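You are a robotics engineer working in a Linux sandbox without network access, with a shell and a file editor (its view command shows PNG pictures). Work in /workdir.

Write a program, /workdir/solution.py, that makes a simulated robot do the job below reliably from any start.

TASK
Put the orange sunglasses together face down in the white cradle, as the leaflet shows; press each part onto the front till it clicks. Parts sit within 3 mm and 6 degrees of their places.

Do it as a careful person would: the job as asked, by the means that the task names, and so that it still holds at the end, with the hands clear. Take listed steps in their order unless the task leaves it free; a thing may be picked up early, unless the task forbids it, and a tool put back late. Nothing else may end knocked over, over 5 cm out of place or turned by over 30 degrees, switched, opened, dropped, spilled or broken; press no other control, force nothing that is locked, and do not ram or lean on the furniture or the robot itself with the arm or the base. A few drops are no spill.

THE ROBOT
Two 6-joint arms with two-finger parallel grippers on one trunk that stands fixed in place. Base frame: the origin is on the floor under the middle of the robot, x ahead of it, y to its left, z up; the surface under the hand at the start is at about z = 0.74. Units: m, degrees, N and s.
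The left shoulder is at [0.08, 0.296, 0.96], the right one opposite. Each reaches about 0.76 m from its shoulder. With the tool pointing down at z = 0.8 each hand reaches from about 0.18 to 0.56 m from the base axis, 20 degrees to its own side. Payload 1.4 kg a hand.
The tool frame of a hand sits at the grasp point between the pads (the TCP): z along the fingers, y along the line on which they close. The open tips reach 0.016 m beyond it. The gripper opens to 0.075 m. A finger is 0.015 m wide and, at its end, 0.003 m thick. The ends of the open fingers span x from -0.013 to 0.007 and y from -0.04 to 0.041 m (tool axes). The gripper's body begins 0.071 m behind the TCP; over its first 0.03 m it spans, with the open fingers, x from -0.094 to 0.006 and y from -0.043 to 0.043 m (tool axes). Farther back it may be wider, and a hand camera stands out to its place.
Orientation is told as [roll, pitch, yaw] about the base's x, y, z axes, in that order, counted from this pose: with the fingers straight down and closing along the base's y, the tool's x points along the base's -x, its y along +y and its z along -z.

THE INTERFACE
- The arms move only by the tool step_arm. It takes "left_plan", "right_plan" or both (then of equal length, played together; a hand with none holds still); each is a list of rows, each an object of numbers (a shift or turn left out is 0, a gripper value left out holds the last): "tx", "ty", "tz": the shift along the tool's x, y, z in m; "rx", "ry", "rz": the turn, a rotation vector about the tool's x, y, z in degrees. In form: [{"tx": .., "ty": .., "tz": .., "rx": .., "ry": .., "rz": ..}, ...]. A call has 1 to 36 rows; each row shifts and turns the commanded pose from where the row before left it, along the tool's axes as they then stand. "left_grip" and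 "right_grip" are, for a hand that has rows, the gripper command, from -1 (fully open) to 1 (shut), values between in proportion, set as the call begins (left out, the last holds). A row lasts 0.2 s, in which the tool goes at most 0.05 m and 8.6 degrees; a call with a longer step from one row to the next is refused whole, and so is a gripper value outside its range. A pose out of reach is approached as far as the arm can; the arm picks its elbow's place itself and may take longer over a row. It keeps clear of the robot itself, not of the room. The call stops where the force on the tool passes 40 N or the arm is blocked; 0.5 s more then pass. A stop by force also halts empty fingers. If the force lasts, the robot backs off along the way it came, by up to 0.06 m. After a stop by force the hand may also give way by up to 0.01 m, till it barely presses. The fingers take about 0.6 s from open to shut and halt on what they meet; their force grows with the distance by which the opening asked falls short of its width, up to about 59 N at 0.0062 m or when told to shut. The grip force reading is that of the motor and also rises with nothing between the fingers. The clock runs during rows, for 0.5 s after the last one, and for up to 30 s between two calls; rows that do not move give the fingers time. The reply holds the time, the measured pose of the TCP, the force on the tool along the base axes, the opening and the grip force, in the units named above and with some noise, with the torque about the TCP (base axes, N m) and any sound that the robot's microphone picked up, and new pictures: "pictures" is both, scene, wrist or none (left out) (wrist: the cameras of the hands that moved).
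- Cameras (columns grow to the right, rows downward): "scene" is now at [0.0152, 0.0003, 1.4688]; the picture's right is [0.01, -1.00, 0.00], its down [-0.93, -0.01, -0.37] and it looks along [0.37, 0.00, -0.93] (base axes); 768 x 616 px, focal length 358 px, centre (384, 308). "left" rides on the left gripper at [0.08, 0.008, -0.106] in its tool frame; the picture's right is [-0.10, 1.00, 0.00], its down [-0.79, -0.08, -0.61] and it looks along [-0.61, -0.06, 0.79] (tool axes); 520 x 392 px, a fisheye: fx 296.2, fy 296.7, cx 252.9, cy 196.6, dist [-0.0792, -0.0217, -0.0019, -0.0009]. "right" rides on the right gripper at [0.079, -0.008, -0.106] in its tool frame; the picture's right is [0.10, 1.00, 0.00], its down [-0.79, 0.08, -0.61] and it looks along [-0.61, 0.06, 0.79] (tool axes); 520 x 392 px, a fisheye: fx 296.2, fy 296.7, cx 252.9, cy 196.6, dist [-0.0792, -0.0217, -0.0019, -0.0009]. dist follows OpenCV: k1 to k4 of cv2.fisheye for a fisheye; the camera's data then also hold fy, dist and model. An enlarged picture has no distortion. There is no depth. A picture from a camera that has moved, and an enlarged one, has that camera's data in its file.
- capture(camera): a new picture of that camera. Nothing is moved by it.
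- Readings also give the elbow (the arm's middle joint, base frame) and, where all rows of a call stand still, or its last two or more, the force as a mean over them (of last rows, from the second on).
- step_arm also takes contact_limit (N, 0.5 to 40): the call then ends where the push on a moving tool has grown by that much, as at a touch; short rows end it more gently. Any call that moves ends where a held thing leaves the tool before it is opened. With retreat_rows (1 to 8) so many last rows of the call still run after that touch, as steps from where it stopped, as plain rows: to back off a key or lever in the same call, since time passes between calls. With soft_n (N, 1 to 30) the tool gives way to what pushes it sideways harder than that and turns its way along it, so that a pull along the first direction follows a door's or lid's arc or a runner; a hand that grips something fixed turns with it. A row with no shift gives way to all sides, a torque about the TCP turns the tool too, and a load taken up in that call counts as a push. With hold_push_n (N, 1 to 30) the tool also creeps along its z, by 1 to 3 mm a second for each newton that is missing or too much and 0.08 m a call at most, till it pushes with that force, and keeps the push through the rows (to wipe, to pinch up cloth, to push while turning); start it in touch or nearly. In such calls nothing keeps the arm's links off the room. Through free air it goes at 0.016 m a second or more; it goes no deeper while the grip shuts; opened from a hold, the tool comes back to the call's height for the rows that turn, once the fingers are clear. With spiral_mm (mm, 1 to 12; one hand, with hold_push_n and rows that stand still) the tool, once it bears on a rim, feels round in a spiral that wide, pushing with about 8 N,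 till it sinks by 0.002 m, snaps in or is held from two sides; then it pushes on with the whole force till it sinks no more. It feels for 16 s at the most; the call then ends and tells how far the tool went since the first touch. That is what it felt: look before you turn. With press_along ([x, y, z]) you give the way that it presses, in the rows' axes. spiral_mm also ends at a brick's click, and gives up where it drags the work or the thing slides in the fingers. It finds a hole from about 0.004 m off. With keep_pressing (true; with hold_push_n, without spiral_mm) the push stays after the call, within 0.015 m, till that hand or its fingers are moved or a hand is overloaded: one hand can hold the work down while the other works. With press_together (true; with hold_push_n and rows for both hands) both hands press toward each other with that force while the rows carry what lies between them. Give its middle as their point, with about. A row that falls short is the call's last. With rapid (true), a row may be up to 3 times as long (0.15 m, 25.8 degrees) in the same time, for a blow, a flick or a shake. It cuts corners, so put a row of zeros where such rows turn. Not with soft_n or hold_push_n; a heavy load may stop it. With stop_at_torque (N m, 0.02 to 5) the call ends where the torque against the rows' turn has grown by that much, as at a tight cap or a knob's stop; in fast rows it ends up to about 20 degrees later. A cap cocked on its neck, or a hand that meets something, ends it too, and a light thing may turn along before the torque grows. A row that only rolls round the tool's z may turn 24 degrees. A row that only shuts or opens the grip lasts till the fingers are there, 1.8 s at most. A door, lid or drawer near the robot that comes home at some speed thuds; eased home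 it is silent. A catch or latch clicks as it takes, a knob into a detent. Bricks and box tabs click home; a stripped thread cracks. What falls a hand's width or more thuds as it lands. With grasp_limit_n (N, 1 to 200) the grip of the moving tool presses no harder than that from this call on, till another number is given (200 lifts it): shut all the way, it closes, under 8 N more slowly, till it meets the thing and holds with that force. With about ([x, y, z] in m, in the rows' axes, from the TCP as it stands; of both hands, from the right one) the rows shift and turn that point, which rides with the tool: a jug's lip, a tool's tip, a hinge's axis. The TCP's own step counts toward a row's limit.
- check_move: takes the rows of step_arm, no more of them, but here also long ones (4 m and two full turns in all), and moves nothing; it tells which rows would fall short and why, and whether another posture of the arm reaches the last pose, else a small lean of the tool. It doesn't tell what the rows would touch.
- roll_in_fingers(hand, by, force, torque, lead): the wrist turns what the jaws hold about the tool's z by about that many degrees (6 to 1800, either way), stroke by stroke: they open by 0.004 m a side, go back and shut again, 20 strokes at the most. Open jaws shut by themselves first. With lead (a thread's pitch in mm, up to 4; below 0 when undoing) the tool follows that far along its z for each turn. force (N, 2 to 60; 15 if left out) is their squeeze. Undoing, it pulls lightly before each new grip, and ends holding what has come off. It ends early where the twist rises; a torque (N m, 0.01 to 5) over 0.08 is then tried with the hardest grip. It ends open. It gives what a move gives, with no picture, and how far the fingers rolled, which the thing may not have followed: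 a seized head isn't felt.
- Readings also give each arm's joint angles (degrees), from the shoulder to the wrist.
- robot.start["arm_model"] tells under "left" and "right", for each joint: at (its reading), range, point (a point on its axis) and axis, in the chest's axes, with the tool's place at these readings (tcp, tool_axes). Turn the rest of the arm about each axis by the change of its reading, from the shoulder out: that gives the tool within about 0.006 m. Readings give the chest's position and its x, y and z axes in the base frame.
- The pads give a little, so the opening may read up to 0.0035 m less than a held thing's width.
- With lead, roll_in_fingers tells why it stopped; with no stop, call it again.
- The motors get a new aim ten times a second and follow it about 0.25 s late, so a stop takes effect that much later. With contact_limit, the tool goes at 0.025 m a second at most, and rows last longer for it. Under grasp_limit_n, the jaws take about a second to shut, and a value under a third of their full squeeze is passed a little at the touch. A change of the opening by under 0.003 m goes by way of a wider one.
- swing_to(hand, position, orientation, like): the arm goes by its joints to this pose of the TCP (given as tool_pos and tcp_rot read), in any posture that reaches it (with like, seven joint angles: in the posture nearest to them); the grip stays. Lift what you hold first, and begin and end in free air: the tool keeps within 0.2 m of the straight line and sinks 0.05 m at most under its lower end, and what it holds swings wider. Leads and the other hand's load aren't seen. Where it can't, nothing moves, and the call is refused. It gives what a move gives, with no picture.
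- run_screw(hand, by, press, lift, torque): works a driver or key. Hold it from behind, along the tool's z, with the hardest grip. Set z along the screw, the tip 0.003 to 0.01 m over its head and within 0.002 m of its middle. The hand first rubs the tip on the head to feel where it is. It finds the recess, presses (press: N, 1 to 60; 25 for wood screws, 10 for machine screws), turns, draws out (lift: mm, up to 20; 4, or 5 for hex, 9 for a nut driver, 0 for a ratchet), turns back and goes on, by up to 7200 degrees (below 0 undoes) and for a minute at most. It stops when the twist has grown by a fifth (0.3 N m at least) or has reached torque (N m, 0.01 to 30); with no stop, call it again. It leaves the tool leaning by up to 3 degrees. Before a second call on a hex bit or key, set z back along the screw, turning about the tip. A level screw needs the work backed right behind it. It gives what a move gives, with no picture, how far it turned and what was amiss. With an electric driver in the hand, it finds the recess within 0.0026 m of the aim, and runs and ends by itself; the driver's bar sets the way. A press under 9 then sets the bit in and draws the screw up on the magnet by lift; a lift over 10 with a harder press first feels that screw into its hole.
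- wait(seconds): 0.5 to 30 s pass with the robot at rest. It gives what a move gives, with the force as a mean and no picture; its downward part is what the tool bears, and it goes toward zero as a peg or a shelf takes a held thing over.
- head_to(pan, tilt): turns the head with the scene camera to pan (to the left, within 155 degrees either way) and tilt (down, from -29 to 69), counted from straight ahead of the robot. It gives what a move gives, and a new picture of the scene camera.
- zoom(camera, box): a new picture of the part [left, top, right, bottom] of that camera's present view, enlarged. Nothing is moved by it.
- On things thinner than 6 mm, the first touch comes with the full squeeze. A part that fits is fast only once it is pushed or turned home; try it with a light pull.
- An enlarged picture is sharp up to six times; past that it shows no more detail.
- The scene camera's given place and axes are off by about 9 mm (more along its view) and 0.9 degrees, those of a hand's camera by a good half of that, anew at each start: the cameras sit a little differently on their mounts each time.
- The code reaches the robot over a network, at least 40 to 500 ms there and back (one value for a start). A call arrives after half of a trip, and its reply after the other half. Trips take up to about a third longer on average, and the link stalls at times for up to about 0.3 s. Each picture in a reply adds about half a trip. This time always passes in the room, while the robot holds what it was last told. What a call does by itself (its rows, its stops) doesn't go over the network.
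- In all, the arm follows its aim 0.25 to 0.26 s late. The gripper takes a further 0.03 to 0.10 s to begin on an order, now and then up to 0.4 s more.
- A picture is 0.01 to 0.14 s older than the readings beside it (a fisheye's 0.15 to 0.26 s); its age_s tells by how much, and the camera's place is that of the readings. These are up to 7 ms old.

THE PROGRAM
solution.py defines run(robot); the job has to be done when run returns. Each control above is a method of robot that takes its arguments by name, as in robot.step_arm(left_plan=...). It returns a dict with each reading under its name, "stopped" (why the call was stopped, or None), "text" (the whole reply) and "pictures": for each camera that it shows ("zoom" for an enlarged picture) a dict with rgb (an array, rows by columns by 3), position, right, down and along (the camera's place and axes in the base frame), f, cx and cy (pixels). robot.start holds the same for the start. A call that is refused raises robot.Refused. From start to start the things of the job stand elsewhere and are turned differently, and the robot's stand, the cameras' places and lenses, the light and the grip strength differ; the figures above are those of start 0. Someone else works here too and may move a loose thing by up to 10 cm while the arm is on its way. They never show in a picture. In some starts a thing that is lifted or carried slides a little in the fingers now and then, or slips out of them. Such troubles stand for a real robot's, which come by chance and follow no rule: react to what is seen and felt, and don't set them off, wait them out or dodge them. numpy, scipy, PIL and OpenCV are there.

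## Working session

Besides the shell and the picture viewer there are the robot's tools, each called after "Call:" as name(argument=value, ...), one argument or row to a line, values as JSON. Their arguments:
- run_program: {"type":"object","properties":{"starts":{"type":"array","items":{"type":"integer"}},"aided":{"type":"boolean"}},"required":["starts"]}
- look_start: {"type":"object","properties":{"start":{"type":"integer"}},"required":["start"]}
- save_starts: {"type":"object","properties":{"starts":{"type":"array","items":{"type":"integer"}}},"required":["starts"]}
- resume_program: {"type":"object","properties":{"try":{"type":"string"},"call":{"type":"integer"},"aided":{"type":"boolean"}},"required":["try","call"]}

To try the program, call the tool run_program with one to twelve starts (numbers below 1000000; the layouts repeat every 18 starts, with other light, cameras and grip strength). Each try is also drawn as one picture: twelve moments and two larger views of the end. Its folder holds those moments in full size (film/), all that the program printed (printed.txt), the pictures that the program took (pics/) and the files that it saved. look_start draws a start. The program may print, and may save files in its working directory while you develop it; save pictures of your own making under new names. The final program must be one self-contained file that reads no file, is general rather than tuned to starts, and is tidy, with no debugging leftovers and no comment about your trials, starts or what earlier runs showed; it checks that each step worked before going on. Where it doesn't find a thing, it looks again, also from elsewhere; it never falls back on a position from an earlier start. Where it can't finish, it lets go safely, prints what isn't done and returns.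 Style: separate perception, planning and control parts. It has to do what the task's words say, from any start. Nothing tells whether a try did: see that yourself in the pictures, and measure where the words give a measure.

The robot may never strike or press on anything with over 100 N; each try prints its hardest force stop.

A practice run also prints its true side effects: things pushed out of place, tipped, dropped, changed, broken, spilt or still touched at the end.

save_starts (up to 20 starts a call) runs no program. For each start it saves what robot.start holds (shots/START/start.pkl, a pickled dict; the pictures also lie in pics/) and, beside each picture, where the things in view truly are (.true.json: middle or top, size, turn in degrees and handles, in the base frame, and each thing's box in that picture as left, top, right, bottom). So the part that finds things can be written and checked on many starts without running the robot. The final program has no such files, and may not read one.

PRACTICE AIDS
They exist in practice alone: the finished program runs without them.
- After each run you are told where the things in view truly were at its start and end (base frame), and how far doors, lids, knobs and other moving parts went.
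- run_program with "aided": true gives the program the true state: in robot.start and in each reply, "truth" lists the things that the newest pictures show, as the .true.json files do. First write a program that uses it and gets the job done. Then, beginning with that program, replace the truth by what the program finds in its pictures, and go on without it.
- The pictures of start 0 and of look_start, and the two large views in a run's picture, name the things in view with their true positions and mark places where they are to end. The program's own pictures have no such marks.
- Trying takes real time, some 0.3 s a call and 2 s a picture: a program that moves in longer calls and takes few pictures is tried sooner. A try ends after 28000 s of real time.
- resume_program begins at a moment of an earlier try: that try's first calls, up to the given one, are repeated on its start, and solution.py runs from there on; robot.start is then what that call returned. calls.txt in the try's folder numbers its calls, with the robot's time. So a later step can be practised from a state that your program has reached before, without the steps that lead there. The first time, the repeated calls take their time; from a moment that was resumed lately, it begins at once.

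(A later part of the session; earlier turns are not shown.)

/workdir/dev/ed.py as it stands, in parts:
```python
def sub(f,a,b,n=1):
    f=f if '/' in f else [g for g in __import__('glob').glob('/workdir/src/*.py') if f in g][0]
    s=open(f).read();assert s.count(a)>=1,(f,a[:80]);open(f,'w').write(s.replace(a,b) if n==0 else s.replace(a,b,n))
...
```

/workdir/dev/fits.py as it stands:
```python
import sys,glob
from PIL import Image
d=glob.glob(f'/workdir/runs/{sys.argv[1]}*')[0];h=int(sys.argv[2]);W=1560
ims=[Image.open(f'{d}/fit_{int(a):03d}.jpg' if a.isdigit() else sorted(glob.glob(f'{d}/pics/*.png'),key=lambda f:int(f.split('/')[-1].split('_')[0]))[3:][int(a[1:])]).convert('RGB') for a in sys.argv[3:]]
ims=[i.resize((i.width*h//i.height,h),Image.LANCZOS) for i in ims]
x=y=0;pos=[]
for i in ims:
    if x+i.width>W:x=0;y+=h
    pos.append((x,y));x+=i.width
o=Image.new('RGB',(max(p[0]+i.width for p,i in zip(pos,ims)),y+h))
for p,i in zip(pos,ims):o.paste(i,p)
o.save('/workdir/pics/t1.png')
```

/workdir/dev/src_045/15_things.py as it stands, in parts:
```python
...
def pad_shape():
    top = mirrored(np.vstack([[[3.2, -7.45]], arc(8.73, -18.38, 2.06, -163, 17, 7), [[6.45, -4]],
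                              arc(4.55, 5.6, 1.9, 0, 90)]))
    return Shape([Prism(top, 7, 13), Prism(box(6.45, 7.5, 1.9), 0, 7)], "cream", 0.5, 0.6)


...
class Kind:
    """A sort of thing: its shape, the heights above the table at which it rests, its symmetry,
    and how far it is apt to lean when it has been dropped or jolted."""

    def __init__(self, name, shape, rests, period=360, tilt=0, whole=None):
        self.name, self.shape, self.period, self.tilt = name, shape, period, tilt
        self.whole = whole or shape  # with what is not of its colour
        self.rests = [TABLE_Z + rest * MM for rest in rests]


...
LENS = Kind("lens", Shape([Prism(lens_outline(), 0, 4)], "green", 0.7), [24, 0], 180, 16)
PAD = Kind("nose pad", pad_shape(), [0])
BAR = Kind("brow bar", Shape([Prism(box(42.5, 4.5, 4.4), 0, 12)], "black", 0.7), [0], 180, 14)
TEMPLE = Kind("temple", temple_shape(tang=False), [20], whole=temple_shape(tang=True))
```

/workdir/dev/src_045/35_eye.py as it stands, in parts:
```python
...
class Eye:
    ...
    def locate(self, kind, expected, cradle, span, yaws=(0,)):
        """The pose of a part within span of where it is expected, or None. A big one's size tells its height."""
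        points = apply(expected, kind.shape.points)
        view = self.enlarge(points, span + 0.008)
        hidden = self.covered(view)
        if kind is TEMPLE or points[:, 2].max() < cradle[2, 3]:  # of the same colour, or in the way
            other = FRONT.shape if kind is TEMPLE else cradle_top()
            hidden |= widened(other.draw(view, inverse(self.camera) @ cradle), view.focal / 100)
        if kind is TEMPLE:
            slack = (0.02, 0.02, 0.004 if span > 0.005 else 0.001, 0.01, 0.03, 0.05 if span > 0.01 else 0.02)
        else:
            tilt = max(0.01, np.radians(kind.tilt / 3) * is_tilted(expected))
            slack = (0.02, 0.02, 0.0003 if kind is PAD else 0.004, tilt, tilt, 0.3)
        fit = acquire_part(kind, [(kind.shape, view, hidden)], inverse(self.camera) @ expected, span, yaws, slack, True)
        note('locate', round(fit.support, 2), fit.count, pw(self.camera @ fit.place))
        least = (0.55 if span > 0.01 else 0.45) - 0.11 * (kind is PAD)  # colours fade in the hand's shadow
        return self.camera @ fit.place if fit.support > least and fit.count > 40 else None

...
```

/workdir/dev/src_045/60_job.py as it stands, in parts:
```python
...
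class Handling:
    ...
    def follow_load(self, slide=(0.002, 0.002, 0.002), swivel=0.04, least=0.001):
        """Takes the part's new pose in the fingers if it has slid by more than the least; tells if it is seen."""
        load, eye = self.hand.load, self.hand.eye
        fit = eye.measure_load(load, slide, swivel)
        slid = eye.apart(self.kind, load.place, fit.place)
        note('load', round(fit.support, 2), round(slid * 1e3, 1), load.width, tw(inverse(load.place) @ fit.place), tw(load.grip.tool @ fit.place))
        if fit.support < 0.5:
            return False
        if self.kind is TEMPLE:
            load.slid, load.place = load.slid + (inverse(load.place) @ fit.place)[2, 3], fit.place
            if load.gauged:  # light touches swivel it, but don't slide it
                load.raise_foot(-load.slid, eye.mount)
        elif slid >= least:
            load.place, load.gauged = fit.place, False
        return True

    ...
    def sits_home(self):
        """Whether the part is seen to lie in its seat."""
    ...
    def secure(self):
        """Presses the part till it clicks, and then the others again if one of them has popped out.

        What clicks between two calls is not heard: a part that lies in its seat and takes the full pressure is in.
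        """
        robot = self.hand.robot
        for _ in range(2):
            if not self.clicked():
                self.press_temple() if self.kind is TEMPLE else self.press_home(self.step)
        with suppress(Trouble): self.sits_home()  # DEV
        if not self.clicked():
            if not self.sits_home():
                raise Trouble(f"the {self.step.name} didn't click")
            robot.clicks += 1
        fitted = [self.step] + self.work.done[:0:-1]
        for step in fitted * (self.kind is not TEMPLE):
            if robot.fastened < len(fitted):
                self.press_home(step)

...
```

View /workdir/pics/t1.png

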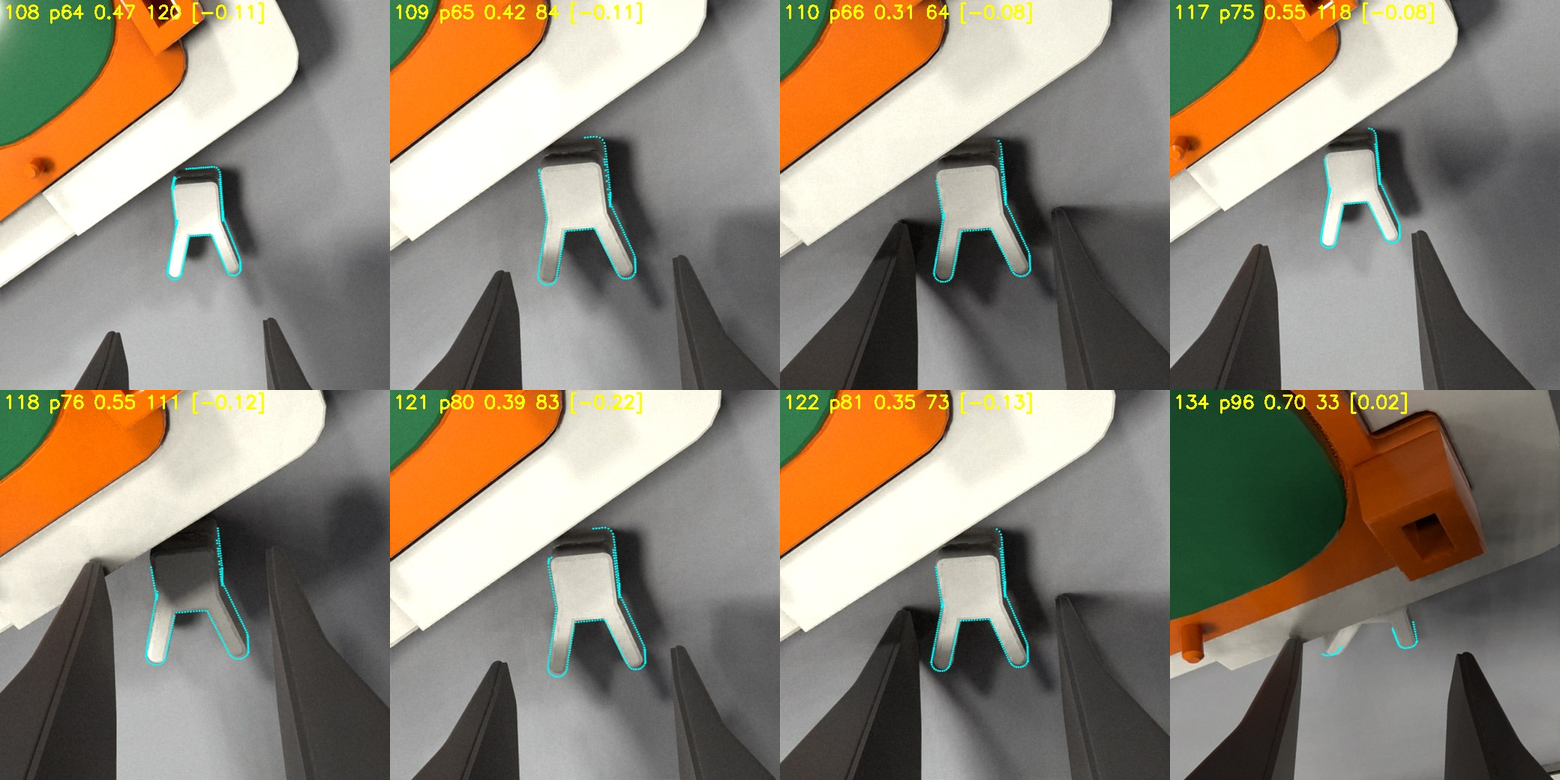

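```bash
cd /workdir && cat dev/ed.py && cat dev/hook.py && cat build.sh && grep -h "load " runs/04[0-5]*/log.txt | awk '{for(i=1;i<=NF;i++) if($i=="load"){print $(i+1), $(i+3)}}' | sort -n | head -30
```

```text
def sub(f,a,b,n=1):
    f=f if '/' in f else [g for g in __import__('glob').glob('/workdir/src/*.py') if f in g][0]
    s=open(f).read();assert s.count(a)>=1,(f,a[:80]);open(f,'w').write(s.replace(a,b) if n==0 else s.replace(a,b,n))
def block(f,start,end,new):
    """replaces from the text start up to (not including) the text end"""
    f=f if '/' in f else [g for g in __import__('glob').glob('/workdir/src/*.py') if f in g][0]
    s=open(f).read();i=s.index(start);j=len(s) if end is None else s.index(end,i+1);open(f,'w').write(s[:i]+new+s[j:])

# ---------------------------------------------------------------- development only
import pickle as _pk, time as _tm, traceback as _tb
from PIL import Image as _Im
_FITS=[];_N=[0];_T0=[0]
def tw(M): return np.round(to_twist(M)*[1e3,1e3,1e3,57.3,57.3,57.3],1)
def pw(M): return f"({M[0,3]*1e3:.1f},{M[1,3]*1e3:.1f},{M[2,3]*1e3:.1f} yaw {yaw_of(M):.1f} tilt {tilt_of(M):.1f})"
class _Proxy:
    def __init__(s,r): s._r=r;s.start=r.start;s.Refused=r.Refused;s.truth=r.start.get('truth');s.log=open('trace.txt','w')
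    def __getattr__(s,n):
        f=getattr(s._r,n)
        def g(**k):
            r=f(**k);_N[0]+=1
            for c,p in (r.get('pictures') or {}).items(): p['tag']=f'p{_T0[0]}';_T0[0]+=1
            if r.get('truth'): s.truth=r['truth']
            if n not in('zoom','capture','head_to','check_move'):
                sd='left' if 'left_plan' in k else 'right'
                extra=[l for l in r['text'].split('\n') if not l.startswith(('left_','right_','time_s','chest','head','truth','left joints','right joints'))]
                print(_N[0],n,sd,{a:(len(b) if a.endswith('plan') else np.round(b,2).tolist()) for a,b in k.items()},'t',r['time_s'],r.get(sd+'_tool_pos'),r.get(sd+'_ft_force'),r.get(sd+'_opening'),r.get(sd+'_grip_force'),r['stopped'],extra,file=s.log,flush=True)
            return r
        return g
_vi=View.__init__
def _vinit(s,p,*a): _vi(s,p,*a);s.gain=a[0] if a else None;s.tag=p.get('tag','000')
View.__init__=_vinit
_refine=refine;_acquire=acquire;_depth=[0]
def _record(sights,fit,prior,slack):
    ims=[]
    for v in {id(x[1]):x[1] for x in sights}.values():
        im=np.clip(v.rgb,0,255).astype(np.uint8).copy()
        for sh,vv,h in sights:
            if vv is v:
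                px,_=v.project_edges(*sh.contour_points(fit.place,sh.contour(v,fit.place,h)))
                for u in px: cv2.circle(im,tuple(np.round(u*8).astype(int)),6,(0,255,255),-1,cv2.LINE_AA,3)
        cv2.putText(im,f'{len(_FITS)} {v.tag} {fit.support:.2f} {fit.count} {np.round(getattr(fit,"swells",np.zeros(1))*1e3,2)}',(4,24),0,.8,(255,255,0),2);ims.append(im)
    w=sum(i.shape[1] for i in ims);out=np.zeros((max(i.shape[0] for i in ims),w,3),np.uint8);x=0
    for i in ims: out[:i.shape[0],x:x+i.shape[1]]=i;x+=i.shape[1]
    _Im.fromarray(out).save(f'fit_{len(_FITS):03d}.jpg',quality=88)
    _FITS.append(dict(tags=[x[1].tag for x in sights],tones=[x[0].tone for x in sights],gain=[x[1].gain for x in sights],place=fit.place,prior=prior,slack=slack,swells=getattr(fit,"swells",None),support=fit.support,count=fit.count,hidden=[None if x[2] is None else np.packbits(x[2]>0) for x in sights]))
def refine(sights,place,prior,slack,*a,**k):
    f=_refine(sights,place,prior,slack,*a,**k)
    if not _depth[0]:_record(sights,f,prior,slack)
    return f
def acquire(sights,place,span,yaws,slack,*a,**k):
    _depth[0]+=1
    try: f=_acquire(sights,place,span,yaws,slack,*a,**k)
    finally:_depth[0]-=1
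    _record(sights,f,place,slack);return f
_run=run
def run(robot):
    try: _run(_Proxy(robot))
    except Exception: print(_tb.format_exc());_b.print(_tb.format_exc()[-200:])
    finally: _pk.dump(_FITS,open('fits.pkl','wb'))
    if robot.start.get('truth'):
        for t in robot.head_to(pan=0,tilt=57)['truth']:
            if t['name'] in('frame front','sun lens','nose pad','brow bar','temple arm'): print('END',t['name'],t['centre'],t['yaw'],t['tilt'])
import builtins as _b
_LOG=[]
def print(*a,file=None,**k):
    if not _LOG:_LOG.append(open("log.txt","w"))
    _b.print(*a,file=file or _LOG[0],flush=True)
def note(*a):
    if a[0] is None: a[1].swells=a[2];return
    print(f'[{_N[0]} f{len(_FITS)-1} p{_T0[0]-1}]',*a)
#!/bin/bash
# usage: build.sh [experiment.py] | build.sh final
cd /workdir
if [ "$1" = final ]; then cat src/*.py > solution.py
elif [ -n "$1" ]; then cat src/[0-8]*.py "$1" dev/hook.py > solution.py
else cat src/*.py dev/hook.py > solution.py; fi
python3 -m py_compile solution.py && wc -l solution.py
0.36 0.0122
0.44 0.0122
0.45 0.0041
0.45 0.0122
0.5 0.0041
0.53 0.004
0.56 0.004
0.57 0.0397
0.59 0.0397
0.59 0.0399
0.6 0.0399
0.61 0.0124
0.61 0.0398
0.62 0.0397
0.62 0.0398
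0.62 0.0399
0.63 0.0398
0.63 0.0398
0.64 0.0394
0.64 0.0397
0.64 0.0397
0.64 0.0398
0.64 0.0398
0.65 0.0082
0.65 0.0398
0.65 0.0398
0.67 0.004
0.67 0.0398
0.68 0.0122
0.68 0.0397
```

```bash
cd /workdir && python3 - <<'E'
exec(open('/workdir/dev/ed.py').read())
sub('15_things','''    and how far it is apt to lean when it has been dropped or jolted."""

    def __init__(self, name, shape, rests, period=360, tilt=0, whole=None):
        self.name, self.shape, self.period, self.tilt = name, shape, period, tilt
''','''    how far it is apt to lean when it has been dropped or jolted, and how well its colour shows in shadow."""

    def __init__(self, name, shape, rests, period=360, tilt=0, whole=None, vividness=1.0):
        self.name, self.shape, self.period, self.tilt, self.vividness = name, shape, period, tilt, vividness
''')
sub('15_things','PAD = Kind("nose pad", pad_shape(), [0])','PAD = Kind("nose pad", pad_shape(), [0], vividness=0.5)')
sub('35_eye','''        least = (0.55 if span > 0.01 else 0.45) - 0.11 * (kind is PAD)  # colours fade in the hand's shadow
        return self.camera @ fit.place if fit.support > least and fit.count > 40 else None''','''        least = (0.55 if span > 0.01 else 0.45) * kind.vividness
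        return self.camera @ fit.place if fit.support > least and fit.count > 40 else None''')
sub('60_job','''        if fit.support < 0.5:
            return False
        if self.kind is TEMPLE:''','''        if fit.support < 0.5 * self.kind.vividness:
            return False
        if self.kind is TEMPLE:''')
E
./build.sh; for i in 2032 2050 2068 2038 2039 2040; do echo $i $((i%18)); done
```

```text
2351 solution.py
2032 16
2050 16
2068 16
2038 4
2039 5
2040 6
```

```bash
cd /workdir && python3 - <<'E'
exec(open('/workdir/dev/ed.py').read())
sub('60_job','''        with suppress(Trouble): self.sits_home()  # DEV
''','')
E
./build.sh; rm -rf dev/src_046; cp -r src dev/src_046; df -h /workdir | tail -1
```

```text
2350 solution.py
/dev/vda        252G  9.7G   72G  12% /
```

Call:
run_program(
  starts=[2032,2038,2039,2040,2041,2042,2043,2044,2045,2046,2047,2050],
)

```text
start 2032: the program ran to its end; ended at 780 s after 313 calls; force stops 0; side effects: none; picture: runs/046_start2032/film.png
truly, at the start (base frame, m): frame front middle [0.508, 0.355, 0.771], turned -59.0 degrees; sun lens middle [0.325, 0.368, 0.766], turned -111.0 degrees; sun lens middle [0.292, 0.284, 0.766], turned -111.0 degrees; nose pad middle [0.473, 0.143, 0.746], turned 61.0 degrees; brow bar middle [0.302, 0.058, 0.746], turned -105.0 degrees; temple arm middle [0.34, -0.064, 0.82], turned -53.0 degrees; temple arm middle [0.375, -0.112, 0.82], turned -53.0 degrees; lens holder middle [0.308, 0.326, 0.752], turned -111.0 degrees; temple holder middle [0.365, -0.083, 0.75], turned -53.0 degrees; frame rest middle [0.505, 0.354, 0.752], turned -59.0 degrees; leaflet middle [0.706, 0.015, 0.873], turned -107.0 degrees
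truly, at the end (base frame, m): frame front middle [0.41, 0.101, 0.769], turned -90.0 degrees; sun lens middle [0.407, 0.066, 0.767], turned 90.0 degrees; sun lens middle [0.406, 0.135, 0.767], turned 89.0 degrees; nose pad middle [0.412, 0.101, 0.773], turned -90.0 degrees; brow bar middle [0.433, 0.101, 0.773], turned -90.0 degrees; temple arm middle [0.412, 0.168, 0.836], turned -89.0 degrees; temple arm middle [0.413, 0.033, 0.836], turned -90.0 degrees; lens holder middle [0.308, 0.326, 0.752], turned -111.0 degrees; frame rest middle [0.505, 0.354, 0.752], turned -59.0 degrees; head block middle [0.367, 0.85, 0.766], turned -90.0 degrees

start 2038: the program ran to its end; ended at 630 s after 304 calls; force stops 0; side effects: none; picture: runs/046_start2038/film.png
truly, at the start (base frame, m): frame front middle [0.485, 0.251, 0.771], turned -56.0 degrees; sun lens middle [0.252, 0.279, 0.766], turned -88.0 degrees; sun lens middle [0.256, 0.189, 0.766], turned -88.0 degrees; nose pad middle [0.348, -0.143, 0.746], turned 25.0 degrees; brow bar middle [0.547, 0.054, 0.746], turned 73.0 degrees; temple arm middle [0.48, -0.109, 0.82], turned -84.0 degrees; temple arm middle [0.487, -0.168, 0.82], turned -84.0 degrees; lens holder middle [0.254, 0.234, 0.752], turned -88.0 degrees; frame rest middle [0.483, 0.249, 0.752], turned -56.0 degrees; leaflet middle [0.71, 0.139, 0.873], turned -81.0 degrees; temple holder middle [0.492, -0.138, 0.75], turned -84.0 degrees
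truly, at the end (base frame, m): frame front middle [0.41, 0.1, 0.769], turned -91.0 degrees; sun lens middle [0.407, 0.065, 0.767], turned 90.0 degrees; sun lens middle [0.407, 0.134, 0.767], turned -91.0 degrees; nose pad middle [0.412, 0.1, 0.773], turned -90.0 degrees; brow bar middle [0.433, 0.1, 0.773], turned -91.0 degrees; temple arm middle [0.414, 0.167, 0.836], turned -89.0 degrees; temple arm middle [0.412, 0.032, 0.836], turned -91.0 degrees; lens holder middle [0.254, 0.234, 0.752], turned -88.0 degrees; frame rest middle [0.483, 0.249, 0.752], turned -56.0 degrees

start 2039: the program ran to its end; ended at 805 s after 351 calls; force stops 0; side effects: none; picture: runs/046_start2039/film.png
truly, at the start (base frame, m): frame front middle [0.469, 0.292, 0.771], turned -99.0 degrees; sun lens middle [0.366, 0.344, 0.766], turned -104.0 degrees; sun lens middle [0.344, 0.257, 0.766], turned -104.0 degrees; nose pad middle [0.298, -0.045, 0.746], turned 24.0 degrees; brow bar middle [0.446, -0.308, 0.746], turned 77.0 degrees; temple arm middle [0.383, -0.143, 0.82], turned -60.0 degrees; temple arm middle [0.414, -0.195, 0.82], turned -60.0 degrees; lens holder middle [0.355, 0.3, 0.752], turned -104.0 degrees; frame rest middle [0.466, 0.293, 0.752], turned -99.0 degrees; temple holder middle [0.406, -0.165, 0.75], turned -60.0 degrees; leaflet middle [0.693, 0.061, 0.873], turned -101.0 degrees
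truly, at the end (base frame, m): frame front middle [0.41, 0.051, 0.769], turned -90.0 degrees; sun lens middle [0.407, 0.016, 0.767], turned 90.0 degrees; sun lens middle [0.407, 0.085, 0.767], turned 90.0 degrees; nose pad middle [0.412, 0.051, 0.773], turned -90.0 degrees; brow bar middle [0.433, 0.051, 0.773], turned 90.0 degrees; temple arm middle [0.413, 0.118, 0.836], turned -91.0 degrees; temple arm middle [0.412, -0.017, 0.836], turned -90.0 degrees; lens holder middle [0.355, 0.3, 0.752], turned -104.0 degrees; frame rest middle [0.466, 0.293, 0.752], turned -99.0 degrees; temple bar middle [0.435, 0.78, 0.748], turned -90.0 degrees; temple holder middle [0.406, -0.165, 0.75], turned -60.0 degrees; temple bar middle [0.489, 0.78, 0.748], turned -90.0 degrees

start 2040: the program ran to its end; ended at 863 s after 372 calls; force stops 0; side effects: none; picture: runs/046_start2040/film.png
truly, at the start (base frame, m): frame front middle [0.555, 0.397, 0.771], turned -108.0 degrees; sun lens middle [0.374, 0.441, 0.766], turned -57.0 degrees; sun lens middle [0.424, 0.366, 0.766], turned -57.0 degrees; nose pad middle [0.398, -0.165, 0.746], turned -68.0 degrees; brow bar middle [0.488, 0.063, 0.746], turned -127.0 degrees; temple arm middle [0.463, -0.025, 0.82], turned -79.0 degrees; temple arm middle [0.474, -0.084, 0.82], turned -79.0 degrees; lens holder middle [0.399, 0.403, 0.752], turned -57.0 degrees; frame rest middle [0.552, 0.398, 0.752], turned -108.0 degrees; temple holder middle [0.477, -0.053, 0.75], turned -79.0 degrees
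truly, at the end (base frame, m): frame front middle [0.41, 0.149, 0.769], turned -90.0 degrees; sun lens middle [0.407, 0.115, 0.767], turned -89.0 degrees; sun lens middle [0.408, 0.184, 0.767], turned 90.0 degrees; nose pad middle [0.413, 0.149, 0.773], turned -90.0 degrees; brow bar middle [0.433, 0.149, 0.773], turned -90.0 degrees; temple arm middle [0.414, 0.217, 0.836], turned -90.0 degrees; temple arm middle [0.413, 0.082, 0.836], turned -91.0 degrees; lens holder middle [0.399, 0.403, 0.752], turned -57.0 degrees; frame rest middle [0.552, 0.398, 0.752], turned -108.0 degrees

start 2041: the program ran to its end; ended at 797 s after 325 calls; force stops 0; side effects: none; picture: runs/046_start2041/film.png
truly, at the start (base frame, m): frame front middle [0.612, 0.302, 0.771], turned -73.0 degrees; sun lens middle [0.502, 0.377, 0.766], turned -101.0 degrees; sun lens middle [0.484, 0.289, 0.766], turned -101.0 degrees; nose pad middle [0.608, -0.051, 0.746], turned -75.0 degrees; brow bar middle [0.419, -0.011, 0.746], turned 122.0 degrees; temple arm middle [0.456, -0.183, 0.82], turned -79.0 degrees; temple arm middle [0.467, -0.242, 0.82], turned -79.0 degrees; temple holder middle [0.47, -0.211, 0.75], turned -79.0 degrees; lens holder middle [0.493, 0.333, 0.752], turned -101.0 degrees
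truly, at the end (base frame, m): frame front middle [0.51, 0.051, 0.769], turned -90.0 degrees; sun lens middle [0.507, 0.017, 0.767], turned 90.0 degrees; sun lens middle [0.508, 0.086, 0.767], turned -91.0 degrees; nose pad middle [0.513, 0.051, 0.773], turned -90.0 degrees; brow bar middle [0.533, 0.051, 0.773], turned 89.0 degrees; temple arm middle [0.514, 0.118, 0.836], turned -90.0 degrees; temple arm middle [0.513, -0.016, 0.836], turned -90.0 degrees; lens holder middle [0.493, 0.333, 0.752], turned -101.0 degrees; head block middle [0.467, 0.8, 0.766], turned -90.0 degrees; temple holder middle [0.47, -0.211, 0.75], turned -79.0 degrees

start 2042: the program ran to its end; ended at 406 s after 195 calls; force stops 0; side effects: gl temple0 is still touched; picture: runs/046_start2042/film.png
truly, at the start (base frame, m): frame front middle [0.44, 0.28, 0.771], turned -104.0 degrees; sun lens middle [0.229, 0.324, 0.766], turned -82.0 degrees; sun lens middle [0.241, 0.235, 0.766], turned -82.0 degrees; nose pad middle [0.448, 0.031, 0.746], turned -121.0 degrees; brow bar middle [0.285, -0.198, 0.746], turned 151.0 degrees; temple arm middle [0.419, -0.188, 0.82], turned -82.0 degrees; temple arm middle [0.427, -0.248, 0.82], turned -82.0 degrees; temple holder middle [0.432, -0.217, 0.75], turned -82.0 degrees; lens holder middle [0.235, 0.279, 0.752], turned -82.0 degrees; frame rest middle [0.437, 0.281, 0.752], turned -104.0 degrees; leaflet middle [0.661, 0.079, 0.873], turned -85.0 degrees
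truly, at the end (base frame, m): frame front middle [0.36, 0.049, 0.769], turned -90.0 degrees; sun lens middle [0.356, 0.015, 0.767], turned -90.0 degrees; sun lens middle [0.357, 0.084, 0.767], turned 90.0 degrees; nose pad middle [0.362, 0.049, 0.773], turned -91.0 degrees; brow bar middle [0.285, -0.198, 0.746], turned 151.0 degrees; temple arm middle [0.426, -0.179, 0.822], turned -82.0 degrees; temple arm middle [0.428, -0.252, 0.82], turned -82.0 degrees; temple holder middle [0.432, -0.217, 0.75], turned -82.0 degrees; lens holder middle [0.235, 0.279, 0.752], turned -82.0 degrees; head block middle [0.317, 0.8, 0.766], turned -90.0 degrees; frame rest middle [0.437, 0.281, 0.752], turned -104.0 degrees; temple bar middle [0.385, 0.78, 0.748], turned -90.0 degrees; temple bar middle [0.439, 0.78, 0.748], turned -90.0 degrees; leaflet middle [0.661, 0.079, 0.873], turned -85.0 degrees; temple bar middle [0.493, 0.78, 0.748], turned -90.0 degrees

start 2043: the program ran to its end; ended at 699 s after 334 calls; force stops 0; side effects: none; picture: runs/046_start2043/film.png
truly, at the start (base frame, m): frame front middle [0.422, 0.308, 0.771], turned -87.0 degrees; sun lens middle [0.226, 0.322, 0.766], turned -95.0 degrees; sun lens middle [0.218, 0.233, 0.766], turned -95.0 degrees; nose pad middle [0.211, -0.074, 0.746], turned -67.0 degrees; brow bar middle [0.446, -0.023, 0.746], turned 48.0 degrees; temple arm middle [0.304, -0.175, 0.82], turned -96.0 degrees; temple arm middle [0.298, -0.234, 0.82], turned -96.0 degrees; frame rest middle [0.419, 0.308, 0.752], turned -87.0 degrees; lens holder middle [0.222, 0.278, 0.752], turned -95.0 degrees; temple holder middle [0.31, -0.205, 0.75], turned -96.0 degrees; leaflet middle [0.598,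 0.052, 0.873], turned -89.0 degrees
truly, at the end (base frame, m): frame front middle [0.36, 0.051, 0.769], turned -90.0 degrees; sun lens middle [0.358, 0.017, 0.767], turned -89.0 degrees; sun lens middle [0.357, 0.086, 0.767], turned -89.0 degrees; nose pad middle [0.363, 0.051, 0.773], turned -90.0 degrees; brow bar middle [0.383, 0.051, 0.773], turned 90.0 degrees; temple arm middle [0.363, 0.119, 0.836], turned -90.0 degrees; temple arm middle [0.364, -0.016, 0.836], turned -90.0 degrees; lens holder middle [0.222, 0.278, 0.752], turned -95.0 degrees; frame rest middle [0.419, 0.308, 0.752], turned -87.0 degrees; temple holder middle [0.31, -0.205, 0.75], turned -96.0 degrees; temple bar middle [0.385, 0.78, 0.748], turned -90.0 degrees; temple bar middle [0.493, 0.78, 0.748], turned -90.0 degrees

start 2044: the program ran to its end; ended at 825 s after 349 calls; force stops 0; side effects: none; picture: runs/046_start2044/film.png
truly, at the start (base frame, m): frame front middle [0.578, 0.262, 0.771], turned -72.0 degrees; sun lens middle [0.434, 0.251, 0.766], turned -76.0 degrees; sun lens middle [0.455, 0.164, 0.766], turned -76.0 degrees; nose pad middle [0.495, -0.347, 0.746], turned 16.0 degrees; brow bar middle [0.383, -0.209, 0.746], turned -134.0 degrees; temple arm middle [0.602, -0.173, 0.82], turned -84.0 degrees; temple arm middle [0.609, -0.233, 0.82], turned -84.0 degrees; lens holder middle [0.445, 0.207, 0.752], turned -76.0 degrees; head block middle [0.467, 0.75, 0.766], turned -90.0 degrees; frame rest middle [0.575, 0.261, 0.752], turned -72.0 degrees; temple bar middle [0.535, 0.73, 0.748], turned -90.0 degrees
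truly, at the end (base frame, m): frame front middle [0.511, 0.001, 0.769], turned -90.0 degrees; sun lens middle [0.508, -0.034, 0.767], turned -89.0 degrees; sun lens middle [0.508, 0.035, 0.767], turned -89.0 degrees; nose pad middle [0.513, 0.001, 0.773], turned -90.0 degrees; brow bar middle [0.534, 0.001, 0.773], turned -90.0 degrees; temple arm middle [0.514, 0.068, 0.836], turned -89.0 degrees; temple arm middle [0.514, -0.067, 0.836], turned -89.0 degrees; head block middle [0.467, 0.75, 0.766], turned -90.0 degrees; lens holder middle [0.445, 0.207, 0.752], turned -76.0 degrees; tier beam middle [0.412, 0.829, 0.752], turned -90.0 degrees; temple bar middle [0.535, 0.73, 0.748], turned -90.0 degrees

start 2045: the program ran to its end; ended at 823 s after 342 calls; force stops 0; side effects: none; picture: runs/046_start2045/film.png
truly, at the start (base frame, m): frame front middle [0.528, 0.248, 0.771], turned -90.0 degrees; sun lens middle [0.424, 0.413, 0.766], turned -99.0 degrees; sun lens middle [0.41, 0.324, 0.766], turned -99.0 degrees; nose pad middle [0.554, 0.13, 0.746], turned 43.0 degrees; brow bar middle [0.322, 0.237, 0.746], turned -169.0 degrees; temple arm middle [0.498, -0.07, 0.82], turned -108.0 degrees; temple arm middle [0.479, -0.127, 0.82], turned -108.0 degrees; lens holder middle [0.417, 0.369, 0.752], turned -99.0 degrees; frame rest middle [0.525, 0.248, 0.752], turned -90.0 degrees; temple holder middle [0.497, -0.102, 0.75], turned -108.0 degrees; leaflet middle [0.71, 0.07, 0.873], turned -97.0 degrees
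truly, at the end (base frame, m): frame front middle [0.411, 0.1, 0.769], turned -90.0 degrees; sun lens middle [0.408, 0.065, 0.767], turned 90.0 degrees; sun lens middle [0.408, 0.134, 0.767], turned 91.0 degrees; nose pad middle [0.413, 0.1, 0.773], turned -90.0 degrees; brow bar middle [0.434, 0.1, 0.773], turned 90.0 degrees; temple arm middle [0.414, 0.167, 0.836], turned -90.0 degrees; temple arm middle [0.414, 0.032, 0.836], turned -91.0 degrees; lens holder middle [0.417, 0.369, 0.752], turned -99.0 degrees

start 2046: the program ran to its end; ended at 589 s after 227 calls; force stops 0; side effects: none; picture: runs/046_start2046/film.png
truly, at the start (base frame, m): frame front middle [0.446, 0.255, 0.771], turned -122.0 degrees; sun lens middle [0.277, 0.285, 0.766], turned -94.0 degrees; sun lens middle [0.271, 0.195, 0.766], turned -94.0 degrees; nose pad middle [0.22, -0.011, 0.746], turned 178.0 degrees; brow bar middle [0.476, -0.071, 0.746], turned -128.0 degrees; temple arm middle [0.37, -0.153, 0.82], turned -86.0 degrees; temple arm middle [0.374, -0.213, 0.82], turned -86.0 degrees; lens holder middle [0.274, 0.24, 0.752], turned -94.0 degrees; frame rest middle [0.443, 0.256, 0.752], turned -122.0 degrees; temple holder middle [0.381, -0.182, 0.75], turned -86.0 degrees; leaflet middle [0.659, 0.125, 0.873], turned -95.0 degrees
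truly, at the end (base frame, m): frame front middle [0.36, 0.051, 0.769], turned -90.0 degrees; sun lens middle [0.357, 0.017, 0.767], turned -91.0 degrees; sun lens middle [0.357, 0.086, 0.767], turned -88.0 degrees; nose pad middle [0.189, -0.094, 0.746], turned -179.0 degrees; brow bar middle [0.476, -0.071, 0.746], turned -128.0 degrees; temple arm middle [0.37, -0.153, 0.82], turned -86.0 degrees; temple arm middle [0.374, -0.213, 0.82], turned -86.0 degrees; lens holder middle [0.274, 0.24, 0.752], turned -94.0 degrees; frame rest middle [0.443, 0.256, 0.752], turned -122.0 degrees; temple bar middle [0.385, 0.78, 0.748], turned -90.0 degrees; temple holder middle [0.381, -0.182, 0.75], turned -86.0 degrees; temple bar middle [0.439, 0.78, 0.748], turned -90.0 degrees; temple bar middle [0.493, 0.78, 0.748], turned -90.0 degrees

start 2047: the program ran to its end; ended at 735 s after 361 calls; force stops 0; side effects: none; picture: runs/046_start2047/film.png
truly, at the start (base frame, m): frame front middle [0.519, 0.207, 0.771], turned -80.0 degrees; sun lens middle [0.361, 0.191, 0.766], turned -127.0 degrees; sun lens middle [0.306, 0.119, 0.766], turned -127.0 degrees; nose pad middle [0.345, -0.06, 0.746], turned -49.0 degrees; brow bar middle [0.661, -0.301, 0.746], turned 27.0 degrees; temple arm middle [0.492, -0.185, 0.82], turned -100.0 degrees; temple arm middle [0.481, -0.244, 0.82], turned -100.0 degrees; lens holder middle [0.334, 0.155, 0.752], turned -127.0 degrees; frame rest middle [0.516, 0.207, 0.752], turned -80.0 degrees; temple holder middle [0.495, -0.216, 0.75], turned -100.0 degrees; leaflet middle [0.746, 0.123, 0.873], turned -85.0 degrees
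truly, at the end (base frame, m): frame front middle [0.461, 0.0, 0.769], turned -90.0 degrees; sun lens middle [0.458, -0.034, 0.767], turned 90.0 degrees; sun lens middle [0.458, 0.035, 0.767], turned 90.0 degrees; nose pad middle [0.463, 0.0, 0.773], turned -89.0 degrees; brow bar middle [0.484, 0.0, 0.773], turned 90.0 degrees; temple arm middle [0.464, 0.068, 0.836], turned -90.0 degrees; temple arm middle [0.464, -0.067, 0.836], turned -90.0 degrees; head block middle [0.417, 0.75, 0.766], turned -90.0 degrees; temple bar middle [0.485, 0.73, 0.748], turned -90.0 degrees; lens holder middle [0.334, 0.155, 0.752], turned -127.0 degrees; temple holder middle [0.495, -0.216, 0.75], turned -100.0 degrees; temple bar middle [0.539, 0.73, 0.748], turned -90.0 degrees

start 2050: the program ran to its end; ended at 821 s after 379 calls; force stops 0; side effects: none; picture: runs/046_start2050/film.png
truly, at the start (base frame, m): frame front middle [0.507, 0.356, 0.771], turned -59.0 degrees; sun lens middle [0.325, 0.368, 0.766], turned -111.0 degrees; sun lens middle [0.292, 0.284, 0.766], turned -111.0 degrees; nose pad middle [0.473, 0.143, 0.746], turned 61.0 degrees; brow bar middle [0.302, 0.058, 0.746], turned -105.0 degrees; temple arm middle [0.34, -0.064, 0.82], turned -53.0 degrees; temple arm middle [0.376, -0.112, 0.82], turned -53.0 degrees; lens holder middle [0.308, 0.326, 0.752], turned -111.0 degrees; frame rest middle [0.505, 0.354, 0.752], turned -59.0 degrees; temple holder middle [0.365, -0.083, 0.75], turned -53.0 degrees
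truly, at the end (base frame, m): frame front middle [0.411, 0.1, 0.769], turned -90.0 degrees; sun lens middle [0.408, 0.065, 0.767], turned 91.0 degrees; sun lens middle [0.407, 0.134, 0.767], turned 89.0 degrees; nose pad middle [0.413, 0.1, 0.773], turned -90.0 degrees; brow bar middle [0.434, 0.1, 0.773], turned -90.0 degrees; temple arm middle [0.413, 0.167, 0.836], turned -89.0 degrees; temple arm middle [0.414, 0.032, 0.836], turned -90.0 degrees; lens holder middle [0.308, 0.326, 0.752], turned -111.0 degrees; frame rest middle [0.505, 0.354, 0.752], turned -59.0 degrees; head block middle [0.367, 0.85, 0.766], turned -90.0 degrees
```

```bash
cd /workdir && python3 dev/brief.py 046 | grep -n "#####\|\*\*\|Stopped" | cut -c1-260; tail -30 runs/046_start2042/log.txt | cut -c1-220; tail -22 runs/046_start2042/trace.txt | cut -c1-260
```

```text
2:##### 046_start2032
11:##### 046_start2038
20:##### 046_start2039
21: [32 f15] front left 0 0 0 : sssL(-0.,0.5,0.2)  2x(0.7,-1.2,7.6) ** [50 f26] the front slipped out of the fingers 
30:##### 046_start2040
40:##### 046_start2041
42: [70 f42] right lens left 25 -90 25 : sssL(1.1,-0.1,-0.5) ** [81 f46] the lens slipped out of the fingers 
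46: [214 f171] brow bar left 40 -90 31 : ** [216 f172] the brow bar is not where it was 
50:##### 046_start2042
55: [181 f151] brow bar right 0 90 25 (484.0,-60.0,740.0 yaw 90.0: sssss** [192 f156] the fingers missed the brow bar ** [195 f156] the right hand has no free way ** [195 f156] the right hand has no free way ** [195 f156] the right hand has no free way ** [195
56:   Stopped, as the right hand has no free way. Not fitted: brow bar, left temple, right temple.
57:##### 046_start2043
63: [170 f115] nose pad left -15 0 30 (289.6,-76.8,740.0 yaw -60.0: ** [173 f116] the nose pad is not where it was 
68:##### 046_start2044
76:##### 046_start2045
80: [136 f105] nose pad left 15 180 25 (354.4,-59.2,740.0 yaw 120.0: ssS-1.0 sssL(0.1,0.9,1.4) ** [153 f111] the nose pad slipped out of the fingers 
83: [210 f144] brow bar left 0 -90 0 : ** [212 f149] the brow bar is not where it was 
87:##### 046_start2046
91: [129 f98] nose pad left 0 0 28 (302.4,-80.0,740.0 yaw -90.0: ssS2.1 ss** [141 f103] the nose pad is not where it was ** [171 f125] the nose pad is out of reach ** [187 f138] the nose pad is out of reach ** [204 f152] the nose pad is out of reach ** [212 f1
92:   Stopped, as the nose pad is out of reach. Not fitted: nose pad, brow bar, left temple, right temple.
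93:##### 046_start2047
95: [65 f38] right lens left 25 -90 18 : sssL(0.7,0.,0.7)  3x(-0.,0.,4.5) D1.8 F4 P8 P13 P19 P23 P27 F3 P8 P14 P18 P23 P28 H2.5 ** [115 f72] the right lens didn't click 
103:##### 046_start2050
[163 f130 p72] look [-0.5  1.1 11.1  0.1  0.3  0.1] 0.92 [ 0.1 -0.5  0.2 -0.2 -0.2  0. ] 1.0 0.88 [-0.2 -1.2  0.4] 1.6 
[164 f130 p72] land 1.2 [2.4, -1.5, 5.3]
[165 f130 p72] land 2.9 [2.3, -2.0, 9.2]
[166 f134 p73] look [-0.5  0.7  3.  -0.2  0.2  0. ] 0.93 [-0.2 -0.1 -0.4 -0.  -0.2  0. ] 1.0 0.84 [ 0.1 -1.3  0.3] 9.2 TOUCH
[166 f134 p73] gauged 2.8
[168 f138 p74] look [-0.   0.   8.7  0.2 -0.3 -0.3] 0.91 [-0.3  0.1  0.2  0.  -0.2 -0. ] 1.0 0.86 [-0.  -1.3  0.3] 1.6 
[169 f138 p74] down 1.9 [-1.5, 1.9, 5.5] clicks 0 elbow 92.8
[170 f142 p75] look [-0.4 -0.4  1.7 -0.  -0.4 -0.3] 0.91 [-0.3 -0.2 -0.4 -0.1 -0.   0. ] 1.0 0.84 [-0.  -1.3  0.4] 5.5 TOUCH
[177 f146 p76] finger 0.7 [-1.0, 2.2, 6.4] 1
[181 f151 p78] found ['(280.0,-181.8,746.2 yaw 150.7 tilt 13.8)']
[181 f151 p78] == brow bar right lean 0 heading 90 cost 25 (484.0,-60.0,740.0 yaw 90.0 tilt 0.0)
[183 f152 p79] locate 0.94 197 (281.4,-189.9,741.4 yaw 151.3 tilt 5.0)
[183 f152 p79] seen [ 13.6  -5.8 -54.1 -11.1  -8.2  -1.1]
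[185 f153 p80] locate 0.71 149 (281.9,-191.4,745.1 yaw 150.5 tilt 12.1)
[185 f153 p80] seen [  3.6  -3.6 -14.3 -11.5  -3.8   0.1]
[187 f154 p81] locate 0.85 178 (279.6,-192.3,739.8 yaw 149.5 tilt 10.5)
[187 f154 p81] seen [-1.5  1.7 -4.1  0.4  2.9 -1.3]
[189 f155 p82] locate 0.7 147 (280.9,-191.2,748.7 yaw 149.2 tilt 23.1)
[189 f155 p82] seen [  0.9  -2.5   8.  -13.   -2.3   0.2]
[191 f156 p83] locate 0.73 154 (281.0,-191.8,748.5 yaw 149.3 tilt 24.2)
[191 f156 p83] seen [ 1.2 -1.7 -4.6 -2.3  4.5 -1.7]
[192 f156 p83] TROUBLE the fingers missed the brow bar
[195 f156 p83] TROUBLE the right hand has no free way
[195 f156 p83] TROUBLE the right hand has no free way
[195 f156 p83] TROUBLE the right hand has no free way
[195 f156 p83] TROUBLE the right hand has no free way
[195 f156 p83] TROUBLE the right hand has no free way
[195 f156 p83] TROUBLE the right hand has no free way
[195 f156 p83] TROUBLE the right hand has no free way
Stopped, as the right hand has no free way. Not fitted: brow bar, left temple, right temple.
162 step_arm left {'left_plan': 11} t 320.1 [0.3659, 0.0442, 0.7984] [-1.2, 0.3, 1.6] 0.0135 36.5 None []
164 step_arm left {'left_plan': 6} t 322.5 [0.3658, 0.0447, 0.7908] [2.4, -1.5, 5.3] 0.0135 35.9 None []
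165 step_arm left {'left_plan': 3} t 323.7 [0.3655, 0.0443, 0.79] [2.3, -2.0, 9.2] 0.0135 36.2 None []
167 step_arm left {'left_plan': 13} t 327.6 [0.3671, 0.048, 0.7932] [-0.2, -1.3, 1.6] 0.0135 36.2 None []
169 step_arm left {'left_plan': 6} t 330.1 [0.3667, 0.0484, 0.7857] [-1.5, 1.9, 5.5] 0.0135 36.3 None []
171 step_arm left {'left_plan': 4, 'left_grip': 0.45} t 333.2 [0.3669, 0.0476, 0.7871] [0.4, 0.1, 0.7] 0.0205 0.1 None []
172 step_arm left {'left_plan': 6} t 334.9 [0.3668, 0.047, 0.8108] [1.6, -2.1, -2.4] 0.0205 0.0 None []
173 step_arm left {'left_plan': 4, 'left_grip': 1.0} t 336.7 [0.3679, 0.0465, 0.8139] [-3.5, 2.8, 0.6] 0.0 3.5 None []
175 step_arm left {'left_plan': 11} t 340.2 [0.3647, 0.0482, 0.8084] [-1.5, 0.2, 1.7] 0.0 2.8 None []
176 step_arm left {'left_plan': 12} t 343.2 [0.3662, 0.0468, 0.8066] [0.8, -0.1, 0.9] 0.0 2.5 None []
177 step_arm left {'left_plan': 7} t 345.2 [0.3663, 0.0466, 0.7968] [-1.0, 2.2, 6.4] 0.0 3.1 None ['heard: snap']
178 step_arm left {'left_plan': 6} t 346.9 [0.367, 0.0459, 0.8207] [0.1, -0.2, -1.4] 0.0 2.9 None []
179 step_arm left {'left_plan': 26} t 352.8 [0.2238, 0.5027, 0.9613] [2.0, 2.7, 0.4] 0.0 2.3 None []
182 step_arm right {'right_plan': 27, 'right_grip': 0.39} t 380.3 [0.3006, -0.2148, 0.8157] [0.1, 0.4, 1.3] 0.0225 0.1 None []
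184 step_arm right {'right_plan': 15} t 384.2 [0.3135, -0.2113, 0.7764] [0.6, 0.1, 0.7] 0.0225 0.1 None []
186 step_arm right {'right_plan': 19} t 388.8 [0.3147, -0.2105, 0.7607] [-1.8, 0.9, 2.2] 0.0225 0.1 None []
188 step_arm right {'right_plan': 18} t 393.2 [0.3116, -0.2108, 0.7572] [1.0, 0.7, 3.5] 0.0225 0.2 None []
190 step_arm right {'right_plan': 21} t 398.2 [0.314, -0.2053, 0.77] [-2.3, -0.3, 7.9] 0.0225 0.0 None ['the right wrist leant on something, up to 17 N']
192 step_arm right {'right_plan': 8, 'grasp_limit_n': 40, 'right_grip': 1.0} t 401.4 [0.3142, -0.204, 0.77] [-2.9, -1.1, 8.9] 0.0 42.8 None ['the right wrist leant on something, up to 18 N']
193 step_arm right {'right_plan': 2} t 402.3 [0.3142, -0.2039, 0.77] [-1.9, 0.0, 7.9] 0.0 43.1 None ['the right wrist leant on something, up to 17 N']
194 step_arm right {'right_plan': 4, 'right_grip': 0.39} t 403.9 [0.3132, -0.2045, 0.7702] [-2.6, 0.5, 8.5] 0.023 0.0 None ['the right wrist leant on something, up to 19 N']
195 step_arm right {'right_plan': 9} t 406.2 [0.3276, -0.1945, 0.807] [0.7, -0.6, -3.6] 0.023 0.0 None ['the right wrist leant on something, up to 16 N']
```

View /workdir/runs/046_start2042/film.png

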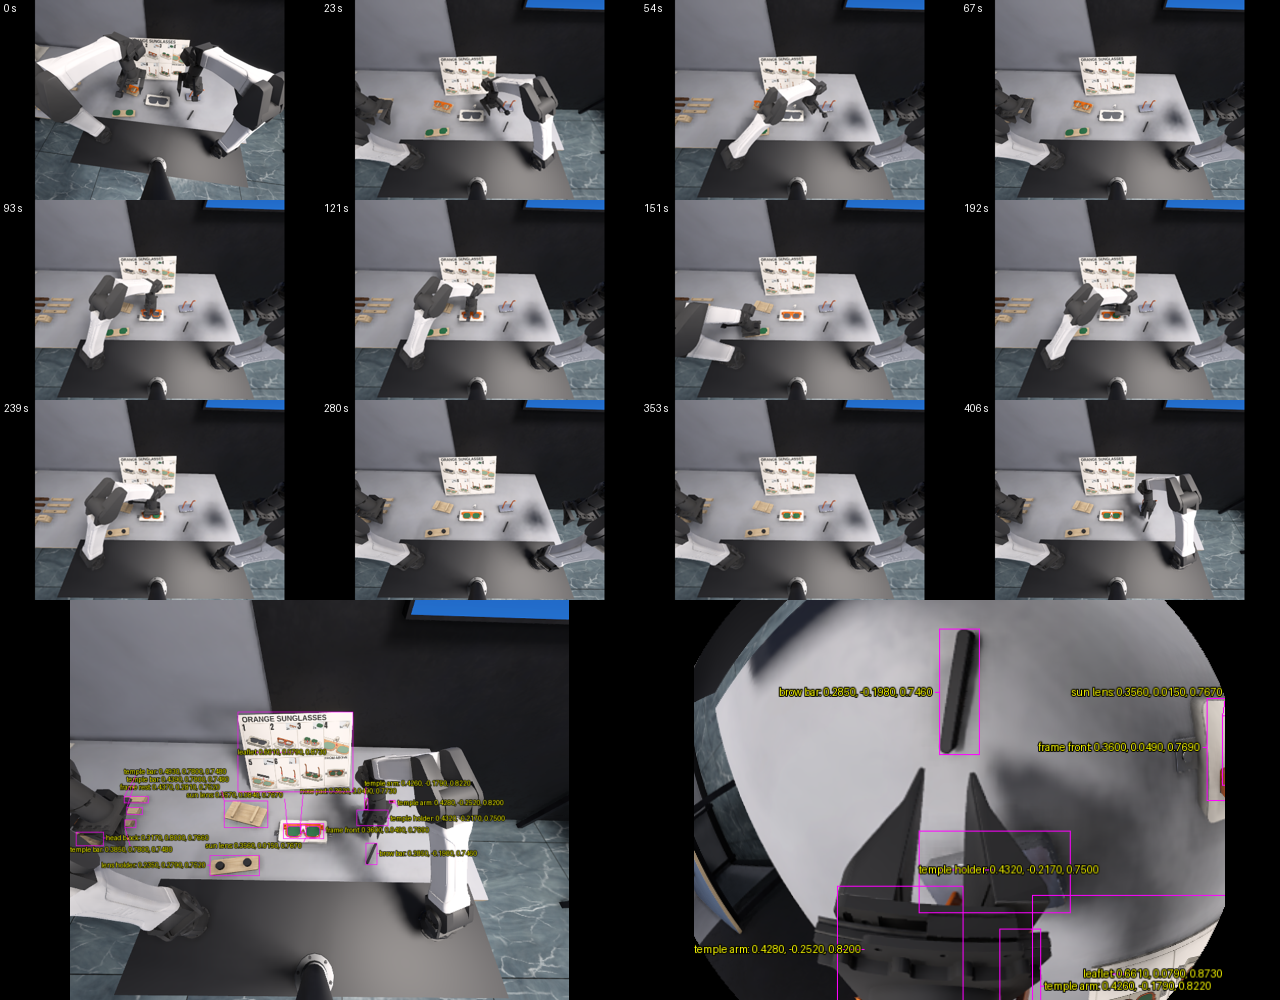

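```bash
cd /workdir && python3 dev/fits.py 046_start2042 310 147 148 149 150 151 152 153 154 155 156; sed -n '/nose pad left/,$p' runs/046_start2046/log.txt | cut -c1-200 | head -50; grep -n "leant\|rammed" runs/04[3-6]*/trace.txt | cut -c1-60,150-300 | head -20
```

```text
[129 f98 p59] == nose pad left lean 0 heading 0 cost 28 (302.4,-80.0,740.0 yaw -90.0 tilt 0.0)
[131 f99 p60] locate 0.7 145 (213.5,-14.3,740.0 yaw 177.5 tilt 0.1)
[131 f99 p60] seen [  4.7   2.6 -46.6   0.1   0.2   0.1]
[134 f100 p61] locate 0.65 136 (214.4,-14.2,740.0 yaw 177.8 tilt 0.1)
[134 f100 p61] seen [  0.3  -3.5 -14.   -0.4   0.2   0.4]
[136 f100 p61] land 3.1 [-0.2, 0.4, 10.2]
[136 f100 p61] sounded 2.1
[137 f101 p62] locate 0.57 117 (214.6,-12.9,742.0 yaw 177.5 tilt 0.0)
[137 f101 p62] seen [-0.6 -0.5  3.1  0.4 -0.  -0.3]
[139 f102 p63] locate 0.24 44 (210.3,-18.3,742.0 yaw -177.2 tilt 0.0)
[139 f102 p63] seen [ 4.2  4.6 -1.  -0.1  0.9  5.3]
[141 f103 p64] locate 0.2 39 (207.5,-23.6,742.0 yaw -179.9 tilt 0.0)
[141 f103 p64] TROUBLE the nose pad is not where it was
[151 f108 p70] found []
[159 f115 p78] found []
[169 f124 p88] found []
[171 f125 p90] found ['(185.2,-89.9,740.0 yaw -179.1 tilt 0.0)']
[171 f125 p90] TROUBLE the nose pad is out of reach
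[177 f130 p96] found []
[185 f137 p104] found []
[187 f138 p106] found ['(185.1,-89.8,740.0 yaw -179.2 tilt 0.0)']
[187 f138 p106] TROUBLE the nose pad is out of reach
[193 f143 p112] found []
[201 f150 p120] found []
[204 f152 p123] found ['(185.3,-89.7,740.0 yaw -179.0 tilt 0.0)']
[204 f152 p123] TROUBLE the nose pad is out of reach
[210 f157 p129] found []
[212 f158 p131] found ['(185.2,-89.6,740.0 yaw -179.0 tilt 0.0)']
[212 f158 p131] TROUBLE the nose pad is out of reach
[218 f163 p137] found []
[220 f164 p139] found ['(185.2,-89.8,740.0 yaw -179.2 tilt 0.0)']
[220 f164 p139] TROUBLE the nose pad is out of reach
[223 f166 p142] found ['(185.2,-89.8,740.0 yaw -179.3 tilt 0.0)']
[223 f166 p142] TROUBLE the nose pad is out of reach
[227 f169 p146] found ['(185.1,-89.8,740.0 yaw -179.3 tilt 0.0)']
[227 f169 p146] TROUBLE the nose pad is out of reach
Stopped, as the nose pad is out of reach. Not fitted: nose pad, brow bar, left temple, right temple.
runs/046_start2042/trace.txt:107:190 step_arm right {'right_rist leant on something, up to 17 N']
runs/046_start2042/trace.txt:108:192 step_arm right {'right_1.1, 8.9] 0.0 42.8 None ['the right wrist leant on something, up to 18 N']
runs/046_start2042/trace.txt:109:193 step_arm right {'right_t leant on something, up to 17 N']
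runs/046_start2042/trace.txt:110:194 step_arm right {'right_0 None ['the right wrist leant on something, up to 19 N']
runs/046_start2042/trace.txt:111:195 step_arm right {'right_rist leant on something, up to 16 N']
```

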